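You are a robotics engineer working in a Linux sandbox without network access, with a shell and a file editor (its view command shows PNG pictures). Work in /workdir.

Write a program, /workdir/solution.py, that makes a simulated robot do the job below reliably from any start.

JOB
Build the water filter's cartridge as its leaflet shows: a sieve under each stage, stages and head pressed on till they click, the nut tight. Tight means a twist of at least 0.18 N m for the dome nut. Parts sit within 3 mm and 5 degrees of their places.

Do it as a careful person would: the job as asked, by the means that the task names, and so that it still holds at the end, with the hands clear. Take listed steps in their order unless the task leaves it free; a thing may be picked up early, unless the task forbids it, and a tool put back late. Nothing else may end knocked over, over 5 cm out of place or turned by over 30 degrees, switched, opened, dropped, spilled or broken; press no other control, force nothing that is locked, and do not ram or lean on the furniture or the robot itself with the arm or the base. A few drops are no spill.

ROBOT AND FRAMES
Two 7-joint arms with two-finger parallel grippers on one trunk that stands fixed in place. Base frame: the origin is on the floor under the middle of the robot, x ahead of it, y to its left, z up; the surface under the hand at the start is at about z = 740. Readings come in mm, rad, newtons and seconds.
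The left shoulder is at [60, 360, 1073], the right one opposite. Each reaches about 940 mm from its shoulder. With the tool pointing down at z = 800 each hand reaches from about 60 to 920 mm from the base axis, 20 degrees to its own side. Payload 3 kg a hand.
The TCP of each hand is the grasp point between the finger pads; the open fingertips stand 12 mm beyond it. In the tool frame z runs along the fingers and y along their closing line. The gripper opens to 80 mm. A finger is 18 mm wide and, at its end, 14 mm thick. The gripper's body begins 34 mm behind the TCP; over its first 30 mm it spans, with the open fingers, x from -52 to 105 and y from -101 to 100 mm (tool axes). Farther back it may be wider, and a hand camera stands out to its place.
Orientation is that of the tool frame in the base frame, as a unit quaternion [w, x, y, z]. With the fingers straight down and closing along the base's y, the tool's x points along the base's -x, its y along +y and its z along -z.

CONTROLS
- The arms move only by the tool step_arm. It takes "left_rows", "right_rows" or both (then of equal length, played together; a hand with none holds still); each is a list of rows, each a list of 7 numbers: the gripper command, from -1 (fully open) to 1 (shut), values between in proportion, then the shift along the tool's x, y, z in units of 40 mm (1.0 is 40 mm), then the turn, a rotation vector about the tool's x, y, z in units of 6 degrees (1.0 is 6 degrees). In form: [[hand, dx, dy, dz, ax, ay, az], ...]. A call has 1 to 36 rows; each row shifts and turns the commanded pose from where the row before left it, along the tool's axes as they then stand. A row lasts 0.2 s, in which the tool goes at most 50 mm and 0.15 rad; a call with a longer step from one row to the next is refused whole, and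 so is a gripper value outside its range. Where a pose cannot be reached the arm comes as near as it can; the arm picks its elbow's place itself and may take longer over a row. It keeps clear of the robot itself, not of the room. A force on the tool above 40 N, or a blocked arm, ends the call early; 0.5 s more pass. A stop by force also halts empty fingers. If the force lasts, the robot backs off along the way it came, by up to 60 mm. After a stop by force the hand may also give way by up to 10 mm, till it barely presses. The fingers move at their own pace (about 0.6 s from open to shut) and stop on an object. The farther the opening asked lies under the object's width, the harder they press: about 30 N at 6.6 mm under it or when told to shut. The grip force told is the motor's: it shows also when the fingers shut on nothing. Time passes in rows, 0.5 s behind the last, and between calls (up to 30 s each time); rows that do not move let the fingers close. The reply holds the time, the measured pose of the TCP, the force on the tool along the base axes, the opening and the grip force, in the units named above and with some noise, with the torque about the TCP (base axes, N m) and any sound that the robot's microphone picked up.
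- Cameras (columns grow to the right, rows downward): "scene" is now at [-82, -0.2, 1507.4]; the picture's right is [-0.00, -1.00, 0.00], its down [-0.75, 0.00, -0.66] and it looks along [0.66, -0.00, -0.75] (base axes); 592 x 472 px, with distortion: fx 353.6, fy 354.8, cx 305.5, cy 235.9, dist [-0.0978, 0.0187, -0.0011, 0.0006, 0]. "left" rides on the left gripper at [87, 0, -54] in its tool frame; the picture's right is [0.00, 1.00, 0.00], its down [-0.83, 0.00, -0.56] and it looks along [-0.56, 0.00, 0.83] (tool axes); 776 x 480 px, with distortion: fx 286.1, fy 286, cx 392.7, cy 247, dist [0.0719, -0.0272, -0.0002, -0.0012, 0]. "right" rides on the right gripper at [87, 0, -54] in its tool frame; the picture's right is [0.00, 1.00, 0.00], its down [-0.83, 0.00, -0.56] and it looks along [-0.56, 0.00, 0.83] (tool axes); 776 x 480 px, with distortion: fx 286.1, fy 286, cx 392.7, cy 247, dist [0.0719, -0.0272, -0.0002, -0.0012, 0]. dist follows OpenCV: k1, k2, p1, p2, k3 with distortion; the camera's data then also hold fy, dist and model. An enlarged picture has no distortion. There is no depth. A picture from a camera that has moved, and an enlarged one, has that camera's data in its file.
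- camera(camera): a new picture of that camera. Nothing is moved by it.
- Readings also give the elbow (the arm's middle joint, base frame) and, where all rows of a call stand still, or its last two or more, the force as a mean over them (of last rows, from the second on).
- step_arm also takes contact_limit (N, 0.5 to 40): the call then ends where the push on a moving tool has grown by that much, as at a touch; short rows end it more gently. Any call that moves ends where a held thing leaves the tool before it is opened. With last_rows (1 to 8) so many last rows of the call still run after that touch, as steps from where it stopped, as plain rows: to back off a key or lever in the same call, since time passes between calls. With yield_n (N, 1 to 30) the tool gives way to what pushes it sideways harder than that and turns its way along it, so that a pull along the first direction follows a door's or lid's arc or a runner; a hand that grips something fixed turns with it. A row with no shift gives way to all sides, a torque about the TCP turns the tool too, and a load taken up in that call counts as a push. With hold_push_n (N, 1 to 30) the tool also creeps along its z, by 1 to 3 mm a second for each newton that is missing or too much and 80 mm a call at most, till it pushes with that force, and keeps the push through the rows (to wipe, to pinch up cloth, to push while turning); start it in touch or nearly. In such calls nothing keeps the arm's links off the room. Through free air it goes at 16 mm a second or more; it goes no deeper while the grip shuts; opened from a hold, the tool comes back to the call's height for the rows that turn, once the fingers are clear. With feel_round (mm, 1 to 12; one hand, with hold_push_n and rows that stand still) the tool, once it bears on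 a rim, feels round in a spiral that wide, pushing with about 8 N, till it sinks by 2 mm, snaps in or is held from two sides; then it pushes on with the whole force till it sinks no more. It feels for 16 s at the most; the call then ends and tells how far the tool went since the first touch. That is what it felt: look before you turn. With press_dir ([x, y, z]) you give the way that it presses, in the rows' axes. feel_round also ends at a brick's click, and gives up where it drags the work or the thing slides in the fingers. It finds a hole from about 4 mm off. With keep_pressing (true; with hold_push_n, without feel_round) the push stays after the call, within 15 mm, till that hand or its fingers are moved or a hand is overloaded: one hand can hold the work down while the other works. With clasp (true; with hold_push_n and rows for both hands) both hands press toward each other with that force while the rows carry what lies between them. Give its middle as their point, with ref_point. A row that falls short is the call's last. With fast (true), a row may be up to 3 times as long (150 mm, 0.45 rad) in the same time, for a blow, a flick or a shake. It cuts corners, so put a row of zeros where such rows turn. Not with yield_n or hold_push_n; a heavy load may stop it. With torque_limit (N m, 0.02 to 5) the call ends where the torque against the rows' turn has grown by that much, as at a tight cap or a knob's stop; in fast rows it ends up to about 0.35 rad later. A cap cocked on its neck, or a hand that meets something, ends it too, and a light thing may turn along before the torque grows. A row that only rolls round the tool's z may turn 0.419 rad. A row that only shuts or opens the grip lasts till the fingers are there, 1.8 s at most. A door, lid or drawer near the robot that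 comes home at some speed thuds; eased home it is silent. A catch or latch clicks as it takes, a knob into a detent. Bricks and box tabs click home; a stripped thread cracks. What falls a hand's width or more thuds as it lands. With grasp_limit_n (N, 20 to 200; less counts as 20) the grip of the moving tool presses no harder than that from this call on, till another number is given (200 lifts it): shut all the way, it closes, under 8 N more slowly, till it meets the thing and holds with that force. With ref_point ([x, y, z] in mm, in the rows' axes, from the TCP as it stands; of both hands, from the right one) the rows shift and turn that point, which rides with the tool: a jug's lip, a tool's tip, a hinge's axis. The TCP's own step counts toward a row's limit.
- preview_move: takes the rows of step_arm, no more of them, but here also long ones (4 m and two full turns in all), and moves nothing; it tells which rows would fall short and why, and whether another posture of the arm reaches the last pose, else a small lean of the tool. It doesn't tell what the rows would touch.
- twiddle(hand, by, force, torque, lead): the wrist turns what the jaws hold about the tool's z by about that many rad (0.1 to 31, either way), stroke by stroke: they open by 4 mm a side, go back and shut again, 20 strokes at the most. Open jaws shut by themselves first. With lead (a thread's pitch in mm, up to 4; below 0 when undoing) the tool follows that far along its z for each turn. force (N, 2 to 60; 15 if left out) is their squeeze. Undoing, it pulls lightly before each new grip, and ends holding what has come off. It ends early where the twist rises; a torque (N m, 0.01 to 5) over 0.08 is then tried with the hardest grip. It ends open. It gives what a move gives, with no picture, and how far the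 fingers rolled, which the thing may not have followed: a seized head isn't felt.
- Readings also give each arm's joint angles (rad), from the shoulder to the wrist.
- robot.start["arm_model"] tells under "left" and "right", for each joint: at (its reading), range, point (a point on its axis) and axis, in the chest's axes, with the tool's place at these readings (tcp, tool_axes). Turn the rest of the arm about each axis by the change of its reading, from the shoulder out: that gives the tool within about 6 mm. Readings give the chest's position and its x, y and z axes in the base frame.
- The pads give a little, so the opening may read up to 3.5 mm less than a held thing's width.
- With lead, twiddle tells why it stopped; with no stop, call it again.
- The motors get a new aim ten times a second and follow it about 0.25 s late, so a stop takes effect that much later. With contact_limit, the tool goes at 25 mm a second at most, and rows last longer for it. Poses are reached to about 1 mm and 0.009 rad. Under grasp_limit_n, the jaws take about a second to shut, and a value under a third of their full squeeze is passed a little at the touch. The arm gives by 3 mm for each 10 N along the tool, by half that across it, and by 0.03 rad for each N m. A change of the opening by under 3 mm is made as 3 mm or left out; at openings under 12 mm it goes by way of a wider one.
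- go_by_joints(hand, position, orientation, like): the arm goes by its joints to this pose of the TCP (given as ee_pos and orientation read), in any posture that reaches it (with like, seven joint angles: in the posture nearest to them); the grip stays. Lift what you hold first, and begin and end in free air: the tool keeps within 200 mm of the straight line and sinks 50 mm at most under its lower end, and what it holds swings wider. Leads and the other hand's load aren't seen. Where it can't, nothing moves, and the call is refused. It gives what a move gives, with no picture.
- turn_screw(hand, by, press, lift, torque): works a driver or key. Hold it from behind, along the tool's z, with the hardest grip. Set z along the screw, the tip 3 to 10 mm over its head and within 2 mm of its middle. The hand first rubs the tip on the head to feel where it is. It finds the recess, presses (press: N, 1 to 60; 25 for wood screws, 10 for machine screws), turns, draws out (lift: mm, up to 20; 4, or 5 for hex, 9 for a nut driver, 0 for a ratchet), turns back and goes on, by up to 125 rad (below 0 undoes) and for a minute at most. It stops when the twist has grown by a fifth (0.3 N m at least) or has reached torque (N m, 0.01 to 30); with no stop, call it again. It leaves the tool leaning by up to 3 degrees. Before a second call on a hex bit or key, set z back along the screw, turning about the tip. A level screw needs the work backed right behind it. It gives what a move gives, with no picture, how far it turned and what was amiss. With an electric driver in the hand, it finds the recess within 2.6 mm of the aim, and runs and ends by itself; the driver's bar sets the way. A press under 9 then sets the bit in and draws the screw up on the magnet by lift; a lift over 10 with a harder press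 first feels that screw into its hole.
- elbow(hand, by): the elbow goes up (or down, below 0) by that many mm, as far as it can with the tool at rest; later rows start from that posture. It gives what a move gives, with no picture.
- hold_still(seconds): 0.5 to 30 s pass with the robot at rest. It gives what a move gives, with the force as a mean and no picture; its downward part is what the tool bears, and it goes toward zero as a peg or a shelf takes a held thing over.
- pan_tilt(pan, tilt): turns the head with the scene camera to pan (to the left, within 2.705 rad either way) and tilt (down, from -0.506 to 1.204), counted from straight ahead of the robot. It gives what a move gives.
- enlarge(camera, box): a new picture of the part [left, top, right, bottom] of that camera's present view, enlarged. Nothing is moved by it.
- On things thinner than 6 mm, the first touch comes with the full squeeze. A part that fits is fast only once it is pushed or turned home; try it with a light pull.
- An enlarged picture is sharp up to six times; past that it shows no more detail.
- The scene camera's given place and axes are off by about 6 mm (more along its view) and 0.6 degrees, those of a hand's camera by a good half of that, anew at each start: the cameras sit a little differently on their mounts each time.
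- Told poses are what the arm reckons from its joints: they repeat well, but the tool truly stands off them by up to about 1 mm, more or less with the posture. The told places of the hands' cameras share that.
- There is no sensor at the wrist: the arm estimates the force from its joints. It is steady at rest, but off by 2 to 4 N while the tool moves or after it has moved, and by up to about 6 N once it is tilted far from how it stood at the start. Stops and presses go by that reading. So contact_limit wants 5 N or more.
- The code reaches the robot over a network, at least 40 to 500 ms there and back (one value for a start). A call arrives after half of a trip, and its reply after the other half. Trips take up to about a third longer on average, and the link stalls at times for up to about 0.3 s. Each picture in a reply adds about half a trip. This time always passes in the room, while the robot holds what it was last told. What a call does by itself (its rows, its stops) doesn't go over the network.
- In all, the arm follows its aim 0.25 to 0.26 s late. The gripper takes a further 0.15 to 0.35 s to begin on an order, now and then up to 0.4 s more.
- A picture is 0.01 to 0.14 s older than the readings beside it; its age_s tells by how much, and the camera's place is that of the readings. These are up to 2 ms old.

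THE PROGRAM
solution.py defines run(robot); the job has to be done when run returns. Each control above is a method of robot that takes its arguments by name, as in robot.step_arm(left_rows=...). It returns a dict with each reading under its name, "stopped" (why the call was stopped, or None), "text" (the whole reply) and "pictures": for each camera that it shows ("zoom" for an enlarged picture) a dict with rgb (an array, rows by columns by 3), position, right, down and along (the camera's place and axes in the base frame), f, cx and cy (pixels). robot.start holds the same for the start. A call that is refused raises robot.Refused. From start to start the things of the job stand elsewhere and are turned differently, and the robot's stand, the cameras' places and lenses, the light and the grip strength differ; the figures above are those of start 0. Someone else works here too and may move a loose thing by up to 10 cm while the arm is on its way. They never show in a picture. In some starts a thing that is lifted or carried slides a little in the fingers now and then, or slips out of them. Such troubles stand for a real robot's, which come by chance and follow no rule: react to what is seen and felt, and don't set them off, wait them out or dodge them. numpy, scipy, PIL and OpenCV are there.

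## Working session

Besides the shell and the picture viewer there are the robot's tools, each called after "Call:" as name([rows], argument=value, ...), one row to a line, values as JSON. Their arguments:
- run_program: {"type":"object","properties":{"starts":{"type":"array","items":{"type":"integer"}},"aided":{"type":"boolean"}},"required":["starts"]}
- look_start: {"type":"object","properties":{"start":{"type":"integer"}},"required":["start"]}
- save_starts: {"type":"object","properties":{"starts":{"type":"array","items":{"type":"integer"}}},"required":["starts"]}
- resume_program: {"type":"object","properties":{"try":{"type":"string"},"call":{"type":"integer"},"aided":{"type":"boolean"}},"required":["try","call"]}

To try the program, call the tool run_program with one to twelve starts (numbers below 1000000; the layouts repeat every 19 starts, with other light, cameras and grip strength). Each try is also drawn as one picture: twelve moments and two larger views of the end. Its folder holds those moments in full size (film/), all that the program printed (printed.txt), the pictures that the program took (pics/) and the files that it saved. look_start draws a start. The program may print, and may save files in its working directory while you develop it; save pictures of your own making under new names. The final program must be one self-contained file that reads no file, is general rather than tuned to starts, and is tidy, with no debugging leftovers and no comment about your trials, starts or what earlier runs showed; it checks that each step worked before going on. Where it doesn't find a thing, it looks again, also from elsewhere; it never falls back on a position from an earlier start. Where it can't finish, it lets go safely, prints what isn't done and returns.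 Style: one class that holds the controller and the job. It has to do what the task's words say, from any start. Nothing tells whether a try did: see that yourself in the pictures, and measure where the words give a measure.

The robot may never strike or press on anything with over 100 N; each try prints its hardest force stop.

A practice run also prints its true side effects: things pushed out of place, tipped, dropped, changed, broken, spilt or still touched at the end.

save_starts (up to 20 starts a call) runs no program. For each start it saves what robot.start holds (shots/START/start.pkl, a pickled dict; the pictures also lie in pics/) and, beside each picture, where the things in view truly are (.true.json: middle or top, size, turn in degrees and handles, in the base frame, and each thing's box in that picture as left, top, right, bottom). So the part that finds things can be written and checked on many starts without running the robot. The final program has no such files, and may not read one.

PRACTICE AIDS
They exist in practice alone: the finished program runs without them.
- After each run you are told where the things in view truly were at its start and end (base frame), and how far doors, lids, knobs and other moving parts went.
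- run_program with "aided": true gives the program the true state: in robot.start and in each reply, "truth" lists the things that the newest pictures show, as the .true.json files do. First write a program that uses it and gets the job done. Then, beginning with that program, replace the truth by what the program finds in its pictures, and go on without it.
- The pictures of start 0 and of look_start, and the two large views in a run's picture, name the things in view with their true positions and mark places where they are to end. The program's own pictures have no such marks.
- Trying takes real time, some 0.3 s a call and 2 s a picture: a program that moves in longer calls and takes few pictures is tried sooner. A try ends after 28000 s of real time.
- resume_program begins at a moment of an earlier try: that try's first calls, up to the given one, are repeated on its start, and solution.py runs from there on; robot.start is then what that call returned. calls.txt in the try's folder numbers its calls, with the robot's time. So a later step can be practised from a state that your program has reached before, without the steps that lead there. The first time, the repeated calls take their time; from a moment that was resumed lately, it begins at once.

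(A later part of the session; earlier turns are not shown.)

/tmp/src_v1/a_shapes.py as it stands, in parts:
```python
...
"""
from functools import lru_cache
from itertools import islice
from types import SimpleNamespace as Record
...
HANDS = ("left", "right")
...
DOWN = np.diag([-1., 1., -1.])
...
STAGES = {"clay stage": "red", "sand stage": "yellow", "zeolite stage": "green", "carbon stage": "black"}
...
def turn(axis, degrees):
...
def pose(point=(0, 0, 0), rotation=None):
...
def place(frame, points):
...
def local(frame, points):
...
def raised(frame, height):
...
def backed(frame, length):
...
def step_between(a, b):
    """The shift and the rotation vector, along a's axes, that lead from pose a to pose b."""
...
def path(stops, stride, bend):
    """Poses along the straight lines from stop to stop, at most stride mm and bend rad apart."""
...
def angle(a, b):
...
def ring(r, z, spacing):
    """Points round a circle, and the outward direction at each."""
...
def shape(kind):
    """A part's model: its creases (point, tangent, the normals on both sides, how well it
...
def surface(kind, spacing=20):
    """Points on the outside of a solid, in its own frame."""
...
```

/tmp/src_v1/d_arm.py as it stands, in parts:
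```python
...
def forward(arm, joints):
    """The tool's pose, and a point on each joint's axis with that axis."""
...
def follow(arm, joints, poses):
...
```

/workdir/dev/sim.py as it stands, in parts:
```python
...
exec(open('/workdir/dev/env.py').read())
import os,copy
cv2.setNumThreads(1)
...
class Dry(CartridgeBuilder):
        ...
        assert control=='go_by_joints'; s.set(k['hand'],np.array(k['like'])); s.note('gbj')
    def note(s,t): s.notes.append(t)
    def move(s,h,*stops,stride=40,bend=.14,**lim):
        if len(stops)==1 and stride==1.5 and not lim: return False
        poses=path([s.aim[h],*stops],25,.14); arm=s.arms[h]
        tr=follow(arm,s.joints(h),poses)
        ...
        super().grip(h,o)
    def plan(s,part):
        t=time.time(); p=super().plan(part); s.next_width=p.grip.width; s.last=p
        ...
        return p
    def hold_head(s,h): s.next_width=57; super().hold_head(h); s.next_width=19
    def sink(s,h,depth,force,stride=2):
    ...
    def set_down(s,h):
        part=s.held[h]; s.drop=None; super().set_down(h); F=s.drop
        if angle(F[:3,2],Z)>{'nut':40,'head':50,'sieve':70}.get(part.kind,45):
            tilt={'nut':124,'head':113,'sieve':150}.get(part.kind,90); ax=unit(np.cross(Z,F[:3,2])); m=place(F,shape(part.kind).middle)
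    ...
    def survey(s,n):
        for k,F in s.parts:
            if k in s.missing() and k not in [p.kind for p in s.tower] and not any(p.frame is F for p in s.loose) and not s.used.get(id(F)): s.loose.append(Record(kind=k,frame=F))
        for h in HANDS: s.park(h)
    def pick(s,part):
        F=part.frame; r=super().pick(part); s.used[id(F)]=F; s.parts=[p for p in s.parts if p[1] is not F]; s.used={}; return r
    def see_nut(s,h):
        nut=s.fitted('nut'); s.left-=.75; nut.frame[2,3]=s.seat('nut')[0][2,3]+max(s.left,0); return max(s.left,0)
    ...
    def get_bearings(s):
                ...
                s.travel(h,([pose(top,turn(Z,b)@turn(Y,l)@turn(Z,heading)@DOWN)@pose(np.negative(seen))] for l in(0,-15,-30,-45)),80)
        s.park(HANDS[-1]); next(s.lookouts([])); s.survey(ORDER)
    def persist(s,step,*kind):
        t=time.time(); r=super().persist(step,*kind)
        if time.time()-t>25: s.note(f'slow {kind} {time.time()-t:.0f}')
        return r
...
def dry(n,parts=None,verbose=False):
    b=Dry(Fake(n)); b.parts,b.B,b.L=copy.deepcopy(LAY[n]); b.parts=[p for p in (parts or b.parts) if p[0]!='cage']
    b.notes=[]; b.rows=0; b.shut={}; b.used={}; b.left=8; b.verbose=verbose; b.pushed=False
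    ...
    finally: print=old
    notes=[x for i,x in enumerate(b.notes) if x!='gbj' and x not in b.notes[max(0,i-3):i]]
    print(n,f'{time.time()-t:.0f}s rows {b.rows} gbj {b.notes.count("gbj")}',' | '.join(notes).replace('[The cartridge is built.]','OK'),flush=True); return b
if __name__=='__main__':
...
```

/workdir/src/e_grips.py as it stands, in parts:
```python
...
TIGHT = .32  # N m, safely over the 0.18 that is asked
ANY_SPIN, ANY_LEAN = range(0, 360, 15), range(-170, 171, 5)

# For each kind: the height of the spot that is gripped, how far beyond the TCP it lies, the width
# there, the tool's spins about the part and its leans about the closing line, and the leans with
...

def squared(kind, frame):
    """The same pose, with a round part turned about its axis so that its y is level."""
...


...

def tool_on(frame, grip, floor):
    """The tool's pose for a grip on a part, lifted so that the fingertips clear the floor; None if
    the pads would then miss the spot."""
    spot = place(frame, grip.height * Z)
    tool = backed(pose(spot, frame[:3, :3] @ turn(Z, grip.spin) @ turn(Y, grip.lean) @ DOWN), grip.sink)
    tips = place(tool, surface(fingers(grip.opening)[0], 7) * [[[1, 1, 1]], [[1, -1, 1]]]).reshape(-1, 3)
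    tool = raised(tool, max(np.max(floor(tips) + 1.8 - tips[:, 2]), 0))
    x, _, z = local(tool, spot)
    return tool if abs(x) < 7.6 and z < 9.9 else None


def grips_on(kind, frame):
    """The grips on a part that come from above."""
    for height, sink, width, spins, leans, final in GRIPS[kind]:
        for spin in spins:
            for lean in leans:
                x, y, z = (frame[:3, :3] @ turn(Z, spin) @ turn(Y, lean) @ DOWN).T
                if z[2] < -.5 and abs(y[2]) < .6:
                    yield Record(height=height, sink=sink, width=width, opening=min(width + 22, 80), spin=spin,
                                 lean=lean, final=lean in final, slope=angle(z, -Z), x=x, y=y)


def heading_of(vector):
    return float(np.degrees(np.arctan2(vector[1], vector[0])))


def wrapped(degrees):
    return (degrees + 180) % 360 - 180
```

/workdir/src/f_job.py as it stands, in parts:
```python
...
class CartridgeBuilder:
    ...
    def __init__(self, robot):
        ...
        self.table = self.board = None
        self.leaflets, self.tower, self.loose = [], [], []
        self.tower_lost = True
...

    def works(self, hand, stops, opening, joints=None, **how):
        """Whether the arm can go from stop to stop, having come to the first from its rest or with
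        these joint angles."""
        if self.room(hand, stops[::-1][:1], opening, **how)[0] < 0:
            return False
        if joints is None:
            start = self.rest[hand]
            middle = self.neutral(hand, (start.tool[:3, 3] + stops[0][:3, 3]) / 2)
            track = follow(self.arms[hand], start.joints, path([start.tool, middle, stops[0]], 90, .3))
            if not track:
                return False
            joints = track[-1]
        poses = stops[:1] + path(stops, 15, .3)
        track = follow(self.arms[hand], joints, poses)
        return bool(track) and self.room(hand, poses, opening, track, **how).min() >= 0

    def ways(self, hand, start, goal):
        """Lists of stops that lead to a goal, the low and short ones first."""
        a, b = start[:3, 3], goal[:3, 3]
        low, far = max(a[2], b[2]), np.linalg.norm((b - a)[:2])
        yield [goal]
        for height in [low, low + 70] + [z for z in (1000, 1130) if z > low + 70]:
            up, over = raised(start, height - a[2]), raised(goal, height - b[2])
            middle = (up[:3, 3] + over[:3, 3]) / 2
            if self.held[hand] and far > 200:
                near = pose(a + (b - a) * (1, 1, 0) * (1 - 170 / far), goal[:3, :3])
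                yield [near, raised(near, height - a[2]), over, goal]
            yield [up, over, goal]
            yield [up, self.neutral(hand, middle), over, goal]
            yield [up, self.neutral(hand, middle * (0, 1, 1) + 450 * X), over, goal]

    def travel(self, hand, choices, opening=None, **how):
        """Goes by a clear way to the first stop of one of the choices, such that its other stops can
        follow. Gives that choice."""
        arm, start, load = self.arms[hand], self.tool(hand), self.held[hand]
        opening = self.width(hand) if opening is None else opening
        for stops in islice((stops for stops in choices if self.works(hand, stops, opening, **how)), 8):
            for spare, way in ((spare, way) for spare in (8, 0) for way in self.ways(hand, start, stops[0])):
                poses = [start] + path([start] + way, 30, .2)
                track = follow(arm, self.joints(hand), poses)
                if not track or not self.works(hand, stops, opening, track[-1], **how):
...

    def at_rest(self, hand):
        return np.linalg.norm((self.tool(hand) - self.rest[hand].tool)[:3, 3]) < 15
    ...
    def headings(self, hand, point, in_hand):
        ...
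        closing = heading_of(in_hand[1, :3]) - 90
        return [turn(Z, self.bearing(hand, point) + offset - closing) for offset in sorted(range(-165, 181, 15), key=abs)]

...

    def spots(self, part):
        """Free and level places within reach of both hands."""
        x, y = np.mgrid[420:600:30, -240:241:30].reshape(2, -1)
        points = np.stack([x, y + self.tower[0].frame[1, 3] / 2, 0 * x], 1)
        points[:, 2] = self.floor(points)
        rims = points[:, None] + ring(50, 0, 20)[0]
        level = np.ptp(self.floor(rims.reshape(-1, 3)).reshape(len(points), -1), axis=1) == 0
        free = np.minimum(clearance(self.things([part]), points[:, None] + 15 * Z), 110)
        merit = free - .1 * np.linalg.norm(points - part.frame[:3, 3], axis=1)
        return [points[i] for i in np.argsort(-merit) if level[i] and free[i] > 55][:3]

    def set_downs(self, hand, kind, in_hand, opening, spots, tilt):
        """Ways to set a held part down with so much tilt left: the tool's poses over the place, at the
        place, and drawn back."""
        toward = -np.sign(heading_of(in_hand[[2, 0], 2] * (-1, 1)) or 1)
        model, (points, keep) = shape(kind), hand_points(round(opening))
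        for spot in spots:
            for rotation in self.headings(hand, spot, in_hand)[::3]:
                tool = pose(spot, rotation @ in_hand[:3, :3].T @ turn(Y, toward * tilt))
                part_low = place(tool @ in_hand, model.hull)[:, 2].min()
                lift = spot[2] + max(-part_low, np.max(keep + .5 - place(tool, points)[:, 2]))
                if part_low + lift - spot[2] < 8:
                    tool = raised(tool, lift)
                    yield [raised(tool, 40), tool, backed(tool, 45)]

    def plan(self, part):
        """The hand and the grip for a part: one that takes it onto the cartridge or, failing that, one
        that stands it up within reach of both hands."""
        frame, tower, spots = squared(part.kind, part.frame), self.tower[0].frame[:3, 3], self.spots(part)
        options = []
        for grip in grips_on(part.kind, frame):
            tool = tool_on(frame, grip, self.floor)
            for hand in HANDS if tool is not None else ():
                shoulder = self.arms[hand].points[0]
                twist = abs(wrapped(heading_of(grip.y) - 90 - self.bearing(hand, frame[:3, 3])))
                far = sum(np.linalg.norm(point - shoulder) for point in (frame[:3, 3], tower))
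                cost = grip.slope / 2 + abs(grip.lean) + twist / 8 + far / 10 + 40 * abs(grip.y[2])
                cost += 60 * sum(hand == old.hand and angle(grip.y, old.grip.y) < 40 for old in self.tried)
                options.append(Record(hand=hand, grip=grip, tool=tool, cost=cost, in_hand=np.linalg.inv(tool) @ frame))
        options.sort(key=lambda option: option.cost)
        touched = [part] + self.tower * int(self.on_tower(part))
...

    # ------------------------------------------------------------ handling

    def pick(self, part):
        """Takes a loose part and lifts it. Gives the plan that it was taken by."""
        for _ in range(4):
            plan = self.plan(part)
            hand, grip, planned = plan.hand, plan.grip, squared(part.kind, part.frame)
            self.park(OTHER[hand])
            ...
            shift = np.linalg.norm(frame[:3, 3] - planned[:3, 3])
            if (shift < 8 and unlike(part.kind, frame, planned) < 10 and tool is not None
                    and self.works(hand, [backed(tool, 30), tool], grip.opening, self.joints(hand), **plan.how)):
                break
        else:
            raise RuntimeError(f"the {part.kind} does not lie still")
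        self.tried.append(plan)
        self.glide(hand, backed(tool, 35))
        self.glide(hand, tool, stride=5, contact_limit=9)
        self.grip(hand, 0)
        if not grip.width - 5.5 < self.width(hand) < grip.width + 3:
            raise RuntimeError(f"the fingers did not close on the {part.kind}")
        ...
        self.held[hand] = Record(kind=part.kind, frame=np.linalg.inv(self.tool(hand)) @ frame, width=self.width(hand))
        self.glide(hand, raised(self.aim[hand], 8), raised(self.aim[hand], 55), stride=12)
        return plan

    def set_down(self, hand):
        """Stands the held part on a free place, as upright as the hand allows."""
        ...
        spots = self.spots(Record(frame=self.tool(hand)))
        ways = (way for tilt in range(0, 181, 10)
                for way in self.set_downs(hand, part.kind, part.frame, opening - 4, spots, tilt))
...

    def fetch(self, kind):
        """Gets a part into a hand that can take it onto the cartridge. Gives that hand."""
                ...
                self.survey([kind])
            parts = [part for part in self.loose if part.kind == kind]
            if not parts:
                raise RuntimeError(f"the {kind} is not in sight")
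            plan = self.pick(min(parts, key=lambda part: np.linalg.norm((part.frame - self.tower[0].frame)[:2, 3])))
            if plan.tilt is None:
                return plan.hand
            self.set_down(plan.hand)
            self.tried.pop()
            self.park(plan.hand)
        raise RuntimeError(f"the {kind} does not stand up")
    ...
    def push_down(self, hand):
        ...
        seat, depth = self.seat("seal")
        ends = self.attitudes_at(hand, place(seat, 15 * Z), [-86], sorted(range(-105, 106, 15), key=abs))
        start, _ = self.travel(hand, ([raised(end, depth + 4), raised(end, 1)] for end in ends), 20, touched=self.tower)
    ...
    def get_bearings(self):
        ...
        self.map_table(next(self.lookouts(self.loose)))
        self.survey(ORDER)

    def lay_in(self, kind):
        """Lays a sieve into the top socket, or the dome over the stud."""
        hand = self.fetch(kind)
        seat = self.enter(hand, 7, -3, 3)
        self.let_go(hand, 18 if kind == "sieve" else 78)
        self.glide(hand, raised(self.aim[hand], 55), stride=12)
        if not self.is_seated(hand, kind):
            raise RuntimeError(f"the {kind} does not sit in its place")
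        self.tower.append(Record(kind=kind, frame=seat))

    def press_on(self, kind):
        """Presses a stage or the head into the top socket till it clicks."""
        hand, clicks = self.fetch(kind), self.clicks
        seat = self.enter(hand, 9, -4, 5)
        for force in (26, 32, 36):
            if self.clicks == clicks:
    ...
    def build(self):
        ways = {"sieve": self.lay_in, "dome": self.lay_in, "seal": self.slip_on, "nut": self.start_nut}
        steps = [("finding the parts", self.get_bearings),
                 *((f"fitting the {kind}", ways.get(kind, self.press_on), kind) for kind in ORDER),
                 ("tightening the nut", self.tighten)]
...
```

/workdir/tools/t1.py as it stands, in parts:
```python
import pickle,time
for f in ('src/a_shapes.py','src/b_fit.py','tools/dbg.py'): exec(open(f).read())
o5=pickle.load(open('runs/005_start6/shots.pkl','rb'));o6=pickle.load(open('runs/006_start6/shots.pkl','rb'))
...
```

```bash
cd /workdir && cp -r src /tmp/src_v2 && python3 - <<'EOF'
def rep(a,b,n=1):
    global s
    assert s.count(a)==n,(s.count(a),a)
    s=s.replace(a,b)
def cut(a,b,new):
    global s
    i=s.index(a); j=s.index(b,i); s=s[:i]+new+s[j:]
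p='src/e_grips.py'; s=open(p).read()
cut('# For each kind:','def squared','''# For each kind: the spot that is gripped (x and z), how far beyond the TCP it lies, the width there,
# the tool's spins about the part and its leans about the closing line, and the leans with which the
# part can go onto the cartridge. The other grips serve to move a part or to stand it up.
GRIPS = {
    "sieve": [((0, 8), 7, 11, ANY_SPIN, [0], [0]),
              ((0, 1), 4, 47.5, ANY_SPIN, [lean for lean in ANY_LEAN if abs(lean) > 45], [])],
    "head": [((0, 51), 4, 10, ANY_SPIN, ANY_LEAN, range(-35, 11))],
    "seal": [((0, 4), 9, 37, ANY_SPIN, [0], [0])],
    "dome": [((0, 18), 4, 58, ANY_SPIN, ANY_LEAN, range(-35, 11))],
    "nut": [((0, 6.5), 7, 19, (0, 180), [0], [0]), ((0, 11.5), 4, 41.7, (90, 270), ANY_LEAN, []),
            *(((x, 15), 6, 4.3, (0, 180), range(-10, 11, 10), []) for x in (-20, 20))],
    **{name: [((0, 32), 4, 58, ANY_SPIN, ANY_LEAN, range(-35, 11))] for name in STAGES},
}


''')
cut('def tool_on','def heading_of','''def tool_on(frame, grip, floor):
    """The tool's pose for a grip on a part, lifted so that the fingertips clear the floor; None if
    the pads would then miss the spot."""
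    tool = backed(frame @ grip.spot, grip.sink)
    tips = place(tool, surface(fingers(grip.opening)[0], 7) * [[[1, 1, 1]], [[1, -1, 1]]]).reshape(-1, 3)
    tool = raised(tool, max(np.max(floor(tips) + 1.8 - tips[:, 2]), 0))
    x, _, z = local(tool, (frame @ grip.spot)[:3, 3])
    return tool if abs(x) < 7.6 and z < 9.9 else None


def grips_on(kind, frame, play):
    """The grips on a part that come from above, with the fingers opened by play mm more than needed."""
    for (x, z), sink, width, spins, leans, final in GRIPS[kind]:
        for spin, lean in product(spins, leans):
            rotation = turn(Z, spin) @ turn(Y, lean) @ DOWN
            _, closing, along = frame[2, :3] @ rotation
            if along < -.5 and abs(closing) < .6:
                yield Record(spot=pose([x, 0, z], rotation), sink=sink, width=width, least=max(width - 5.5, 1),
                             opening=min(max(width, 20 * (kind == "seal") + width * 0) + play, 80), lean=lean, final=lean in final)


def rough_grips_on(kind, frame, play):
    """Grips round a small part as a whole, which leave it to turn between the fingers as it will."""
    model = shape(kind)
    for heading, lean in product(ANY_SPIN, range(-60, 61, 10)) if model.reach < 25 else ():
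        spot = pose(.75 * model.middle, frame[:3, :3].T @ turn(Z, heading) @ turn(Y, lean) @ DOWN)
        width = 2 * abs(local(spot, model.hull)[:, 1]).max()
        yield Record(spot=spot, sink=6, width=width, least=2, opening=width + play, lean=lean, final=False)


''')
rep('opening=min(max(width, 20 * (kind == "seal") + width * 0) + play, 80)','opening=min(width + play, 80)')
rep('"seal": [((0, 4), 9, 37,','"seal": [((0, 4), 9, 41.8,')
rep('least=max(width - 5.5, 1),','least=.72 * width - 2,')
open(p,'w').write(s)

p='src/a_shapes.py'; s=open(p).read()
rep('from functools import lru_cache\nfrom itertools import islice','from copy import copy\nfrom functools import lru_cache\nfrom itertools import islice, product')
open(p,'w').write(s)

p='src/f_job.py'; s=open(p).read()
rep('self.leaflets, self.tower, self.loose = [], [], []','self.leaflets, self.stands, self.tower, self.loose = [], [], [], []')
cut('    def works(self','    def at_rest','''    def works(self, hand, stops, opening, joints=None, **how):
        """The joint angles on the way from stop to stop, for an arm that has come to the first from its
        rest or with these angles; None where it cannot go that way."""
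        if self.room(hand, stops[-1:], opening, **how)[0] < 0:
            return None
        if joints is None:
            start = self.rest[hand]
            middle = self.neutral(hand, (start.tool[:3, 3] + stops[0][:3, 3]) / 2)
            track = follow(self.arms[hand], start.joints, path([start.tool, middle, stops[0]], 90, .3))
            if not track:
                return None
            joints = track[-1]
        poses = stops[:1] + path(stops, 15, .3)
        track = follow(self.arms[hand], joints, poses)
        return track if track and self.room(hand, poses, opening, track, **how).min() >= 0 else None

    def ways(self, hand, goal, joints):
        """Lists of stops that lead to a goal with about these joint angles, the shortest first."""
        start, now, chance = self.tool(hand), self.joints(hand), np.random.default_rng(0)
        top = max(start[2, 3], goal[2, 3])
        ways = [[goal]] + [[raised(end, top + more - end[2, 3]) for end in (start, goal)] + [goal] for more in (0, 70)]
        swing = [forward(self.arms[hand], now + share * (joints - now))[0] for share in (1 / 3, 2 / 3)]
        for size in np.linspace(20, 220, 120):
            first, last = (raised(backed(end, chance.uniform(0, 60)), chance.uniform(0, size)) for end in (start, goal))
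            shifts = size * chance.normal((-.2, 0, .4), .4) + size * chance.normal(0, .2, (2, 3))
            ways.append([first, *(pose(shift) @ stop for shift, stop in zip(shifts, swing)), last, goal])
        return ways[:3] + sorted(ways[3:], key=lambda way: len(path([start] + way, 30, .2)))

    def travel(self, hand, choices, opening=None, **how):
        """Goes by a clear way to the first stop of one of the choices, such that its other stops can
        follow. Gives that choice."""
        arm, start, load = self.arms[hand], self.tool(hand), self.held[hand]
        opening = self.width(hand) if opening is None else opening
        ends = ((stops, track) for stops in choices if (track := self.works(hand, stops, opening, **how)))
        for stops, (joints, *_) in islice(ends, 6):
            for spare, way in product((12, 0), self.ways(hand, stops[0], joints)):
                poses = [start] + path([start] + way, 25, .2)
                track = follow(arm, self.joints(hand), poses)
                if not track or not self.works(hand, stops, opening, track[-1], **how):
                    continue
                room = self.room(hand, poses, opening, track, load=load, spare=spare)
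                if room.min() >= min(0, room[0] - .5, room[-1] - .5):
                    self.opening[hand] = self.opening[hand] if load else opening
                    self.glide(hand, *np.repeat(way, 2, axis=0)[:-1], stride=30 if load else 45)
                    return stops
        raise RuntimeError(f"there is no clear way for the {hand} arm")

''')
cut('    def spots(self','    # ------------------------------------------------------------ handling','''    def spots(self, part):
        """Free and level places within reach of both hands."""
        x, y = np.mgrid[420:600:30, -210:211:30].reshape(2, -1)
        points = np.stack([x, y + self.tower[0].frame[1, 3] / 2, 0 * x], 1)
        points[:, 2] = self.floor(points)
        rims = points[:, None] + ring(50, 0, 20)[0]
        level = np.ptp(self.floor(rims.reshape(-1, 3)).reshape(len(points), -1), axis=1) == 0
        inside = [cv2.pointPolygonTest(self.table, tuple(point[:2]), True) for point in points]
        free = np.minimum(clearance(self.things([part]) + self.stands, points[:, None] + 15 * Z), inside).clip(0, 110)
        merit = free - .1 * np.linalg.norm(points - part.frame[:3, 3], axis=1)
        return [points[i] for i in np.argsort(-merit) if level[i] and free[i] > 55][:3]

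    def set_downs(self, hand, kind, in_hand, opening, spots, tilt):
        """Ways to set a held part down with so much tilt left: the tool's poses over the place, at the
        place, and drawn back."""
        model, (points, keep) = shape(kind), hand_points(round(opening))
        lean = heading_of(in_hand[[2, 0], 2] * (-1, 1))
        for spot in spots:
            for tool in self.attitudes_at(hand, spot, [lean - np.copysign(tilt, lean)], EASY_FIRST[::3]):
                tool = pose(spot - place(tool @ in_hand, model.middle)) @ tool
                part_low = place(tool @ in_hand, model.hull)[:, 2].min() - spot[2]
                lift = max(-part_low, spot[2] + np.max(keep + .5 - place(tool, points)[:, 2]))
                if part_low + lift < 8:
                    tool = raised(tool, lift)
                    yield [raised(tool, 40), tool, backed(tool, 45)]

    def options(self, part, grips):
        """The ways for either hand to take a part by one of these grips, the handiest first."""
        frame, options = squared(part.kind, part.frame), []
        for grip in grips:
            tool = tool_on(frame, grip, self.floor)
            for hand in HANDS if tool is not None else ():
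                apart = [step_between(old.tool, tool) for old in self.tried if old.hand == hand]
                if any(np.linalg.norm(step[:3]) < 10 and np.linalg.norm(step[3:]) < .2 for step in apart):
                    continue
                twist = abs(wrapped(heading_of(tool[:3, 1]) - 90 - self.bearing(hand, frame[:3, 3])))
                far = sum(np.linalg.norm(at[:3, 3] - self.arms[hand].points[0]) for at in (frame, self.tower[0].frame))
                cost = angle(tool[:3, 2], -Z) / 2 + abs(grip.lean) + twist / 8 + far / 10 + 40 * abs(tool[2, 1])
                cost += 60 * sum(np.linalg.norm(step[3:]) < .7 for step in apart)
                options.append(Record(hand=hand, grip=grip, tool=tool, cost=cost, in_hand=np.linalg.inv(tool) @ frame))
        return sorted(options, key=lambda option: option.cost)

    def plan(self, part, resorts=RESORTS):
        """The hand and the grip for a part, by the first of the resorts that serves; None if none does."""
        spots, touched = self.spots(part), [part] + self.tower * int(self.on_tower(part))
        placeable = {}

        def can_place(option, tilt):
            hand, grip = option.hand, option.grip
            key = hand, *option.in_hand[:3, 2].round(1), round(grip.width), tilt
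            if key not in placeable:
                ways = (self.fittings(hand, part.kind, option.in_hand) if tilt is None else
                        self.set_downs(hand, part.kind, option.in_hand, grip.width + 10, spots, tilt))
                near = [part] + self.tower * (tilt is None)
                placeable[key] = any(self.works(hand, way, grip.width + 6, touched=near) for way in ways)
            return placeable[key]

        for grips, play, spare, tilts in resorts:
            options = self.options(part, grips(part.kind, squared(part.kind, part.frame), play))
            reachable = {}
            for tilt, (i, option) in product(tilts, enumerate(options)):
                if tilt is None and not option.grip.final:
                    continue
                if i not in reachable:
                    reachable[i] = self.works(option.hand, [backed(option.tool, 60), option.tool], option.grip.opening,
                                              touched=touched, spare=spare)
                if reachable[i] and can_place(option, tilt):
                    option.tilt, option.how = tilt, dict(touched=touched, spare=min(spare, 0))
                    return option
        return None

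''')
rep('''    def pick(self, part):
        """Takes a loose part and lifts it. Gives the plan that it was taken by."""
        for _ in range(4):
            plan = self.plan(part)
''','''    def pick(self, part, resorts=RESORTS):
        """Takes a loose part and lifts it. Gives the plan that it was taken by."""
        for _ in range(4):
            plan = self.plan(part, resorts)
            if not plan:
                self.forget(part)
                raise RuntimeError(f"no hand can take the {part.kind}")
            self.tried.append(plan)
''')
rep('''            if (shift < 8 and unlike(part.kind, frame, planned) < 10 and tool is not None
                    and self.works(hand, [backed(tool, 30), tool], grip.opening, self.joints(hand), **plan.how)):
                break
''','''            if shift > 8 or unlike(part.kind, frame, planned) > 10:
                self.tried.pop()
            elif tool is not None and self.works(hand, [backed(tool, 30), tool], grip.opening, self.joints(hand), **plan.how):
                break
''')
rep('''        self.tried.append(plan)
        self.glide(hand, backed(tool, 35))''','''        self.glide(hand, backed(tool, 35))''')
rep('grip.width - 5.5 < self.width(hand) < grip.width + 3','grip.least < self.width(hand) < grip.width + 3')
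rep('''        self.glide(hand, raised(self.aim[hand], 8), raised(self.aim[hand], 55), stride=12)
        return plan
''','''        self.glide(hand, raised(self.aim[hand], 8), raised(self.aim[hand], 55), stride=12)
        self.tried.pop()
        return plan
''')
rep('''            parts = [part for part in self.loose if part.kind == kind]
            if not parts:
                raise RuntimeError(f"the {kind} is not in sight")
            plan = self.pick(min(parts, key=lambda part: np.linalg.norm((part.frame - self.tower[0].frame)[:2, 3])))
            if plan.tilt is None:
                return plan.hand
            self.set_down(plan.hand)
            self.tried.pop()
''','''            plan = self.pick(self.next_part(kind))
            if plan.tilt is None:
                return plan.hand
            self.set_down(plan.hand)
''')
rep('''    def fetch(self, kind):''','''    def next_part(self, kind):
        parts = [part for part in self.loose if part.kind == kind]
        if not parts:
            raise RuntimeError(f"the {kind} is not in sight")
        return min(parts, key=lambda part: np.linalg.norm((part.frame - self.tower[0].frame)[:2, 3]))

    def fetch(self, kind):''')
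rep('''        self.survey(ORDER)

''','''        self.survey(ORDER)
        self.stands = [(30, part.frame) for part in self.loose if part.kind == "seal"]

    def lay_out(self):
        """Moves to free places the parts that would be hard to get at once the cartridge has grown."""
        later = copy(self)
        later.tower = list(self.tower)
        for kind in ORDER:
            if any(part.kind == kind for part in later.loose):
                part = later.next_part(kind)
                if not later.plan(part, EASY) and self.plan(part, ASIDE):
                    self.set_down(self.pick(part, ASIDE).hand)
                    self.clear_hands()
                later.forget(part)
            later.tower.append(Record(kind=kind, frame=later.seat(kind)[0]))

''')
rep('''        steps = [("finding the parts", self.get_bearings),
''','''        steps = [("finding the parts", self.get_bearings), ("laying the parts out", self.lay_out),
''')
rep('''for offset in sorted(range(-165, 181, 15), key=abs)]''','''for offset in EASY_FIRST]''')
rep('''[-86], sorted(range(-105, 106, 15), key=abs))''','''[-86], EASY_FIRST)''')
open(p,'w').write(s)

p='src/e_grips.py'; s=open(p).read()
rep('''ANY_SPIN, ANY_LEAN = range(0, 360, 15), range(-170, 171, 5)
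''','''ANY_SPIN, ANY_LEAN = range(0, 360, 15), range(-170, 171, 5)
EASY_FIRST = sorted(range(-165, 181, 15), key=abs)  # the tool's headings, counted from the arm's own
''')
rep('''def heading_of''','''# What is tried for a part, in turn: the grips, the fingers' play, the spare room round the hand, and
# the tilts with which the part may be set down (None: it goes straight onto the cartridge).
EASY = [(grips_on, 22, 14, [None]), (grips_on, 10, 14, [None])]
ASIDE = [(grips_on, 22, 6, range(0, 31, 10)), (grips_on, 8, 4, range(0, 31, 10))]
RESORTS = [*EASY, (grips_on, 22, 4, [None]), (grips_on, 8, 4, [None]), *ASIDE, (grips_on, 8, 0, [None]),
           *((grips, 8, spare, range(0, 131, 10)) for spare in (2, -3) for grips in (grips_on, rough_grips_on))]


def heading_of''')
open(p,'w').write(s)

p='dev/sim.py'; s=open(p).read()
cut('    def plan(s,part):','    def hold_head','''    def plan(s,part,resorts=RESORTS):
        t=time.time(); p=super().plan(part,resorts); s.last=p; s.took=time.time()-t
        if p: s.next_width=p.grip.width if part.kind!='seal' else 34
        return p
''')
cut('    def pick(s,part):','    def see_nut','''    def pick(s,part,resorts=RESORTS):
        F=part.frame; p=super().pick(part,resorts); s.parts=[q for q in s.parts if q[1] is not F]; slope=angle(p.tool[:3,2],-Z)
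        if p.tilt is not None or slope>32 or p.how['spare']<0 or s.took>4 or s.verbose:
            s.note(f"{'*'*(resorts is ASIDE)}{part.kind.split()[0]}:{p.hand[0]} w{p.grip.width:.0f} o{p.grip.opening:.0f} lean{p.grip.lean} sl{slope:.0f} tilt{p.tilt}{' sp-'*(p.how['spare']<0)} {s.took:.0f}s")
        return p
''')
rep("k not in [p.kind for p in s.tower] and not any(p.frame is F for p in s.loose) and not s.used.get(id(F))","not any(p.frame is F for p in s.loose)")
rep("next(s.lookouts([])); s.survey(ORDER)","next(s.lookouts([])); s.survey(ORDER); s.stands=[(30,p.frame) for p in s.loose if p.kind=='seal']")
open(p,'w').write(s)
EOF
cat > dev/all.sh <<'EOF'
export OMP_NUM_THREADS=1; cd /workdir
timeout 570 python3 dev/sim.py 0 2 4 6 8 10 12 14 16 18 > /tmp/a.txt 2>&1 &
timeout 570 python3 dev/sim.py 1 3 5 7 9 11 13 15 17 > /tmp/b.txt 2>&1; wait; cat /tmp/a.txt /tmp/b.txt | sort -n -s | cut -c1-400
EOF
bash dev/all.sh
```

```text
Traceback (most recent call last):
  File "/workdir/dev/sim.py", line 97, in <module>
    for n in sys.argv[1:]: dry(int(n))
                           ~~~^^^^^^^^
  File "/workdir/dev/sim.py", line 92, in dry
    try: b.build()
         ~~~~~~~^^
  File "<string>", line 1672, in build
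  File "/workdir/dev/sim.py", line 78, in persist
    t=time.time(); r=super().persist(step,*kind)
                     ~~~~~~~~~~~~~~~^^^^^^^^^^^^
  File "<string>", line 1660, in persist
  File "<string>", line 1516, in lay_out
TypeError: 'module' object is not callable. Did you mean: 'copy.copy(...)'?
Traceback (most recent call last):
  File "/workdir/dev/sim.py", line 97, in <module>
    for n in sys.argv[1:]: dry(int(n))
                           ~~~^^^^^^^^
  File "/workdir/dev/sim.py", line 92, in dry
    try: b.build()
         ~~~~~~~^^
  File "<string>", line 1672, in build
  File "/workdir/dev/sim.py", line 78, in persist
    t=time.time(); r=super().persist(step,*kind)
                     ~~~~~~~~~~~~~~~^^^^^^^^^^^^
  File "<string>", line 1660, in persist
  File "<string>", line 1516, in lay_out
TypeError: 'module' object is not callable. Did you mean: 'copy.copy(...)'?
```

```bash
cd /workdir && sed -i 's/^import os,copy/import os\nfrom copy import deepcopy/; s/copy.deepcopy/deepcopy/' dev/sim.py && bash dev/all.sh
```

```text
0 20s rows 2046 gbj 8 head:r w10 o32 lean85 sl28 tilt20 2s | OK
1 18s rows 1137 gbj 5 [Setback: no hand can take the nut.] | [Not done: fitting the nut, tightening the nut]
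2 128s rows 3694 gbj 44 nut:r w38 o46 lean40 sl40 tilt120 1s | lies | nut:r w42 o50 lean120 sl7 tilt70 0s | nut:l w42 o50 lean-75 sl49 tilt40 3s | nut:r w42 o50 lean-75 sl49 tilt40 3s | [Setback: the nut does not stand up.] | nut:r w42 o50 lean-75 sl49 tilt40 3s | lies | [Setback: the nut does not stand up.] | nut:r w42 o50 lean-75 sl49 tilt40 3s | lies | [Setback: the nut does not stand up.] | nu
3 19s rows 2108 gbj 7 *sieve:l w11 o33 lean0 sl0 tilt0 0s | *head:r w10 o32 lean-85 sl28 tilt30 4s | OK
4 167s rows 3751 gbj 46 *head:r w10 o32 lean-75 sl39 tilt20 3s | nut:l w42 o50 lean-30 sl30 tilt40 3s | lies | nut:r w43 o51 lean-20 sl20 tilt50 8s | nut:r w42 o50 lean120 sl7 tilt70 1s | nut:r w42 o50 lean100 sl24 tilt50 3s | [Setback: the nut does not stand up.] | nut:r w42 o50 lean100 sl24 tilt50 3s | lies | [Setback: the nut does not stand up.] | nut:r w42 o50 lean100 sl24 tilt50 3s | lies | [
5 10s rows 1917 gbj 8 OK
6 14s rows 2057 gbj 5 *sieve:l w11 o19 lean0 sl0 tilt0 0s | *dome:r w58 o80 lean0 sl0 tilt0 0s | OK
7 10s rows 1929 gbj 5 OK
8 14s rows 2069 gbj 5 *zeolite:l w58 o80 lean-5 sl5 tilt0 0s | OK
9 14s rows 2088 gbj 8 *sieve:l w11 o33 lean0 sl0 tilt0 0s | *nut:r w4 o26 lean10 sl10 tilt0 0s | OK
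10 136s rows 3844 gbj 44 nut:r w42 o50 lean-75 sl49 tilt40 2s | lies | nut:r w42 o50 lean-75 sl49 tilt40 3s | [Setback: the nut does not stand up.] | nut:r w42 o50 lean-75 sl49 tilt40 3s | lies | [Setback: the nut does not stand up.] | nut:r w42 o50 lean-75 sl49 tilt40 3s | lies | [Setback: the nut does not stand up.] | nut:r w42 o50 lean-75 sl49 tilt40 3s | lies | [Setback: the nut does not stand
11 14s rows 2115 gbj 10 *dome:r w58 o80 lean-5 sl5 tilt0 0s | !short(pick) | [Setback: the right arm was stopped on its way.] | nut:r w4 o12 lean0 sl17 tilt0 sp- 0s | OK
12 12s rows 2017 gbj 4 sieve:r w11 o19 lean0 sl0 tilt0 sp- 1s | OK
13 19s rows 2166 gbj 7 *zeolite:r w58 o80 lean-10 sl10 tilt0 0s | *head:r w10 o32 lean-70 sl45 tilt20 2s | sand:l w58 o80 lean-35 sl56 tiltNone 0s | OK
14 18s rows 2116 gbj 10 *head:r w10 o32 lean-65 sl36 tilt10 3s | *nut:r w4 o26 lean0 sl0 tilt0 0s | carbon:l w58 o80 lean-35 sl55 tiltNone 0s | OK
15 11s rows 1960 gbj 5 OK
16 11s rows 1957 gbj 5 *nut:r w42 o50 lean15 sl15 tilt0 0s | OK
17 247s rows 4144 gbj 45 [Setback: there is no clear way for the left arm.] | *sieve:l w11 o33 lean0 sl16 tilt0 0s | *head:l w10 o32 lean-60 sl52 tilt10 2s | nut:r w41 o49 lean30 sl30 tilt90 1s | lies | nut:r w43 o51 lean-30 sl30 tilt40 8s | nut:r w41 o49 lean-30 sl30 tilt40 7s | nut:r w33 o41 lean-30 sl30 tilt40 8s | nut:r w23 o31 lean-30 sl30 tilt40 8s | [Setback: the nut does not stand up.] | n
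18 19s rows 2181 gbj 8 *carbon:l w58 o80 lean80 sl19 tilt20 2s | *head:r w10 o18 lean-80 sl33 tilt30 2s | *nut:r w42 o50 lean35 sl35 tilt0 0s | OK
```

```bash
cd /workdir && cat > dev/ed.py <<'EOF'
class Ed:
    def __init__(s,p): s.p='/workdir/'+p; s.s=open(s.p).read()
    def rep(s,a,b,n=1):
        assert s.s.count(a)==n,(s.s.count(a),a); s.s=s.s.replace(a,b); return s
    def cut(s,a,b,new):
        i=s.s.index(a); j=s.s.index(b,i); s.s=s.s[:i]+new+s.s[j:]; return s
    def __enter__(s): return s
    def __exit__(s,t,*a):
        if t is None: open(s.p,'w').write(s.s)
EOF
python3 - <<'EOF'
exec(open('/workdir/dev/ed.py').read())
with Ed('src/e_grips.py') as e:
    e.rep('((x, 15), 6, 4.3','((x, 17), 4, 4.3')
    e.rep('range(0, 131, 10)) for spare','[*range(0, 45, 5), *range(45, 131, 15)]) for spare')
with Ed('src/f_job.py') as e:
    e.rep('ways = (way for tilt in range(0, 181, 10)','ways = (way for tilt in range(0, 181, 5)')
    e.rep('merit = free - .1 * np.linalg.norm(points - part.frame[:3, 3], axis=1)','merit = free + points[:, 2] - .1 * np.linalg.norm(points - part.frame[:3, 3], axis=1)')
with Ed('dev/sim.py') as e:
    e.rep("'nut':40,","'nut':46,")
    e.rep("    def persist(s,step,*kind):\n","    def persist(s,step,*kind):\n        s.budget=len(s.notes)+12\n")
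    e.rep("    def note(s,t): s.notes.append(t)","    def note(s,t):\n        if t=='gbj': s.gbj+=1; return\n        s.notes.append(t)\n        if len(s.notes)>s.budget: raise TimeoutError")
    e.rep("    try: b.build()\n","    b.gbj=0\n    try: b.build()\n    except TimeoutError: b.notes.append('GAVE UP')\n")
    e.rep('{b.notes.count("gbj")}','{b.gbj}')
    e.rep("notes=[x for i,x in enumerate(b.notes) if x!='gbj' and x not in b.notes[max(0,i-3):i]]","notes=b.notes")
EOF
cat > dev/top.py <<'EOF'
# top view of layouts: top.py n n n
exec(open('/workdir/dev/env.py').read())
LAY=pickle.load(open('/workdir/dev/layouts.pkl','rb'))
COL={'sieve':(255,255,255),'seal':(0,80,255),'dome':(230,220,190),'nut':(255,255,0),'head':(200,100,255),'cage':(120,60,160),'clay stage':(200,60,40),'sand stage':(220,180,60),'zeolite stage':(60,180,80),'carbon stage':(20,20,20)}
def top(parts,B,L,name,k=.4):
    im=np.full((int(720*k),int(1200*k),3),110,np.uint8); px=lambda P:np.stack([(600-P[:,1])*k,(1020-P[:,0])*k],1).round().astype(np.int32)
    cv2.fillConvexPoly(im,px(place(B,[(140,340,0),(140,-340,0),(-140,-340,0),(-140,340,0)])),(190,140,80))
    for l in L: cv2.fillConvexPoly(im,px(place(l,[(0,230,0),(0,-230,0),(0,-230,305),(0,230,305)])),(170,170,170))
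    for kind,F in parts:
        for u in px(place(F,shape(kind).skin[::5])): im[u[1],u[0]]=COL[kind]
    return label(im,str(name))
if __name__=='__main__': sheet([top(*LAY[int(n)],n) for n in sys.argv[1:]],4,'/tmp/a.png')
EOF
python3 dev/top.py $(seq 0 18); bash dev/all.sh
```

```text
0 22s rows 2041 gbj 8 head:r w10 o32 lean85 sl28 tilt20 2s | OK
1 11s rows 2014 gbj 6 nut:r w4 o26 lean0 sl0 tilt0 0s | OK
2 22s rows 2058 gbj 6 nut:r w38 o46 lean40 sl40 tilt120 1s | lies | nut:r w41 o49 lean50 sl50 tilt40 8s | OK
3 18s rows 2108 gbj 7 *sieve:l w11 o33 lean0 sl0 tilt0 0s | *head:r w10 o32 lean-85 sl28 tilt30 4s | OK
4 20s rows 2088 gbj 8 *head:r w10 o32 lean-75 sl39 tilt20 2s | nut:l w42 o50 lean-30 sl30 tilt40 4s | OK
5 10s rows 1917 gbj 8 OK
6 13s rows 2047 gbj 5 *sieve:l w11 o19 lean0 sl0 tilt0 0s | *dome:r w58 o80 lean0 sl0 tilt0 0s | OK
7 10s rows 1929 gbj 5 OK
8 14s rows 2069 gbj 5 *zeolite:l w58 o80 lean-5 sl5 tilt0 0s | OK
9 13s rows 2088 gbj 8 *sieve:l w11 o33 lean0 sl0 tilt0 0s | *nut:r w4 o26 lean10 sl10 tilt0 0s | OK
10 21s rows 2040 gbj 7 nut:r w42 o50 lean-75 sl49 tilt40 2s | OK
11 14s rows 2116 gbj 10 *dome:r w58 o80 lean-5 sl5 tilt0 0s | !short(pick) | [Setback: the right arm was stopped on its way.] | nut:r w4 o12 lean0 sl17 tilt0 sp- 0s | OK
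12 12s rows 2017 gbj 4 sieve:r w11 o19 lean0 sl0 tilt0 sp- 1s | OK
13 18s rows 2166 gbj 7 *zeolite:r w58 o80 lean-10 sl10 tilt0 0s | *head:r w10 o32 lean-70 sl45 tilt20 2s | sand:l w58 o80 lean-35 sl56 tiltNone 0s | OK
14 18s rows 2083 gbj 10 *head:r w10 o32 lean-65 sl36 tilt10 3s | *nut:r w4 o26 lean0 sl0 tilt0 0s | carbon:l w58 o80 lean-35 sl55 tiltNone 0s | OK
15 10s rows 1960 gbj 5 OK
16 10s rows 1957 gbj 5 *nut:r w42 o50 lean15 sl15 tilt0 0s | OK
17 33s rows 2285 gbj 8 [Setback: there is no clear way for the left arm.] | *sieve:l w11 o33 lean0 sl16 tilt0 0s | *head:l w10 o32 lean-60 sl52 tilt10 2s | nut:r w41 o49 lean30 sl30 tilt90 1s | lies | nut:r w43 o51 lean-30 sl30 tilt40 9s | OK
18 19s rows 2164 gbj 8 *carbon:l w58 o80 lean80 sl19 tilt20 2s | *head:r w10 o18 lean-80 sl33 tilt30 2s | *nut:r w4 o26 lean0 sl0 tilt0 0s | OK
```

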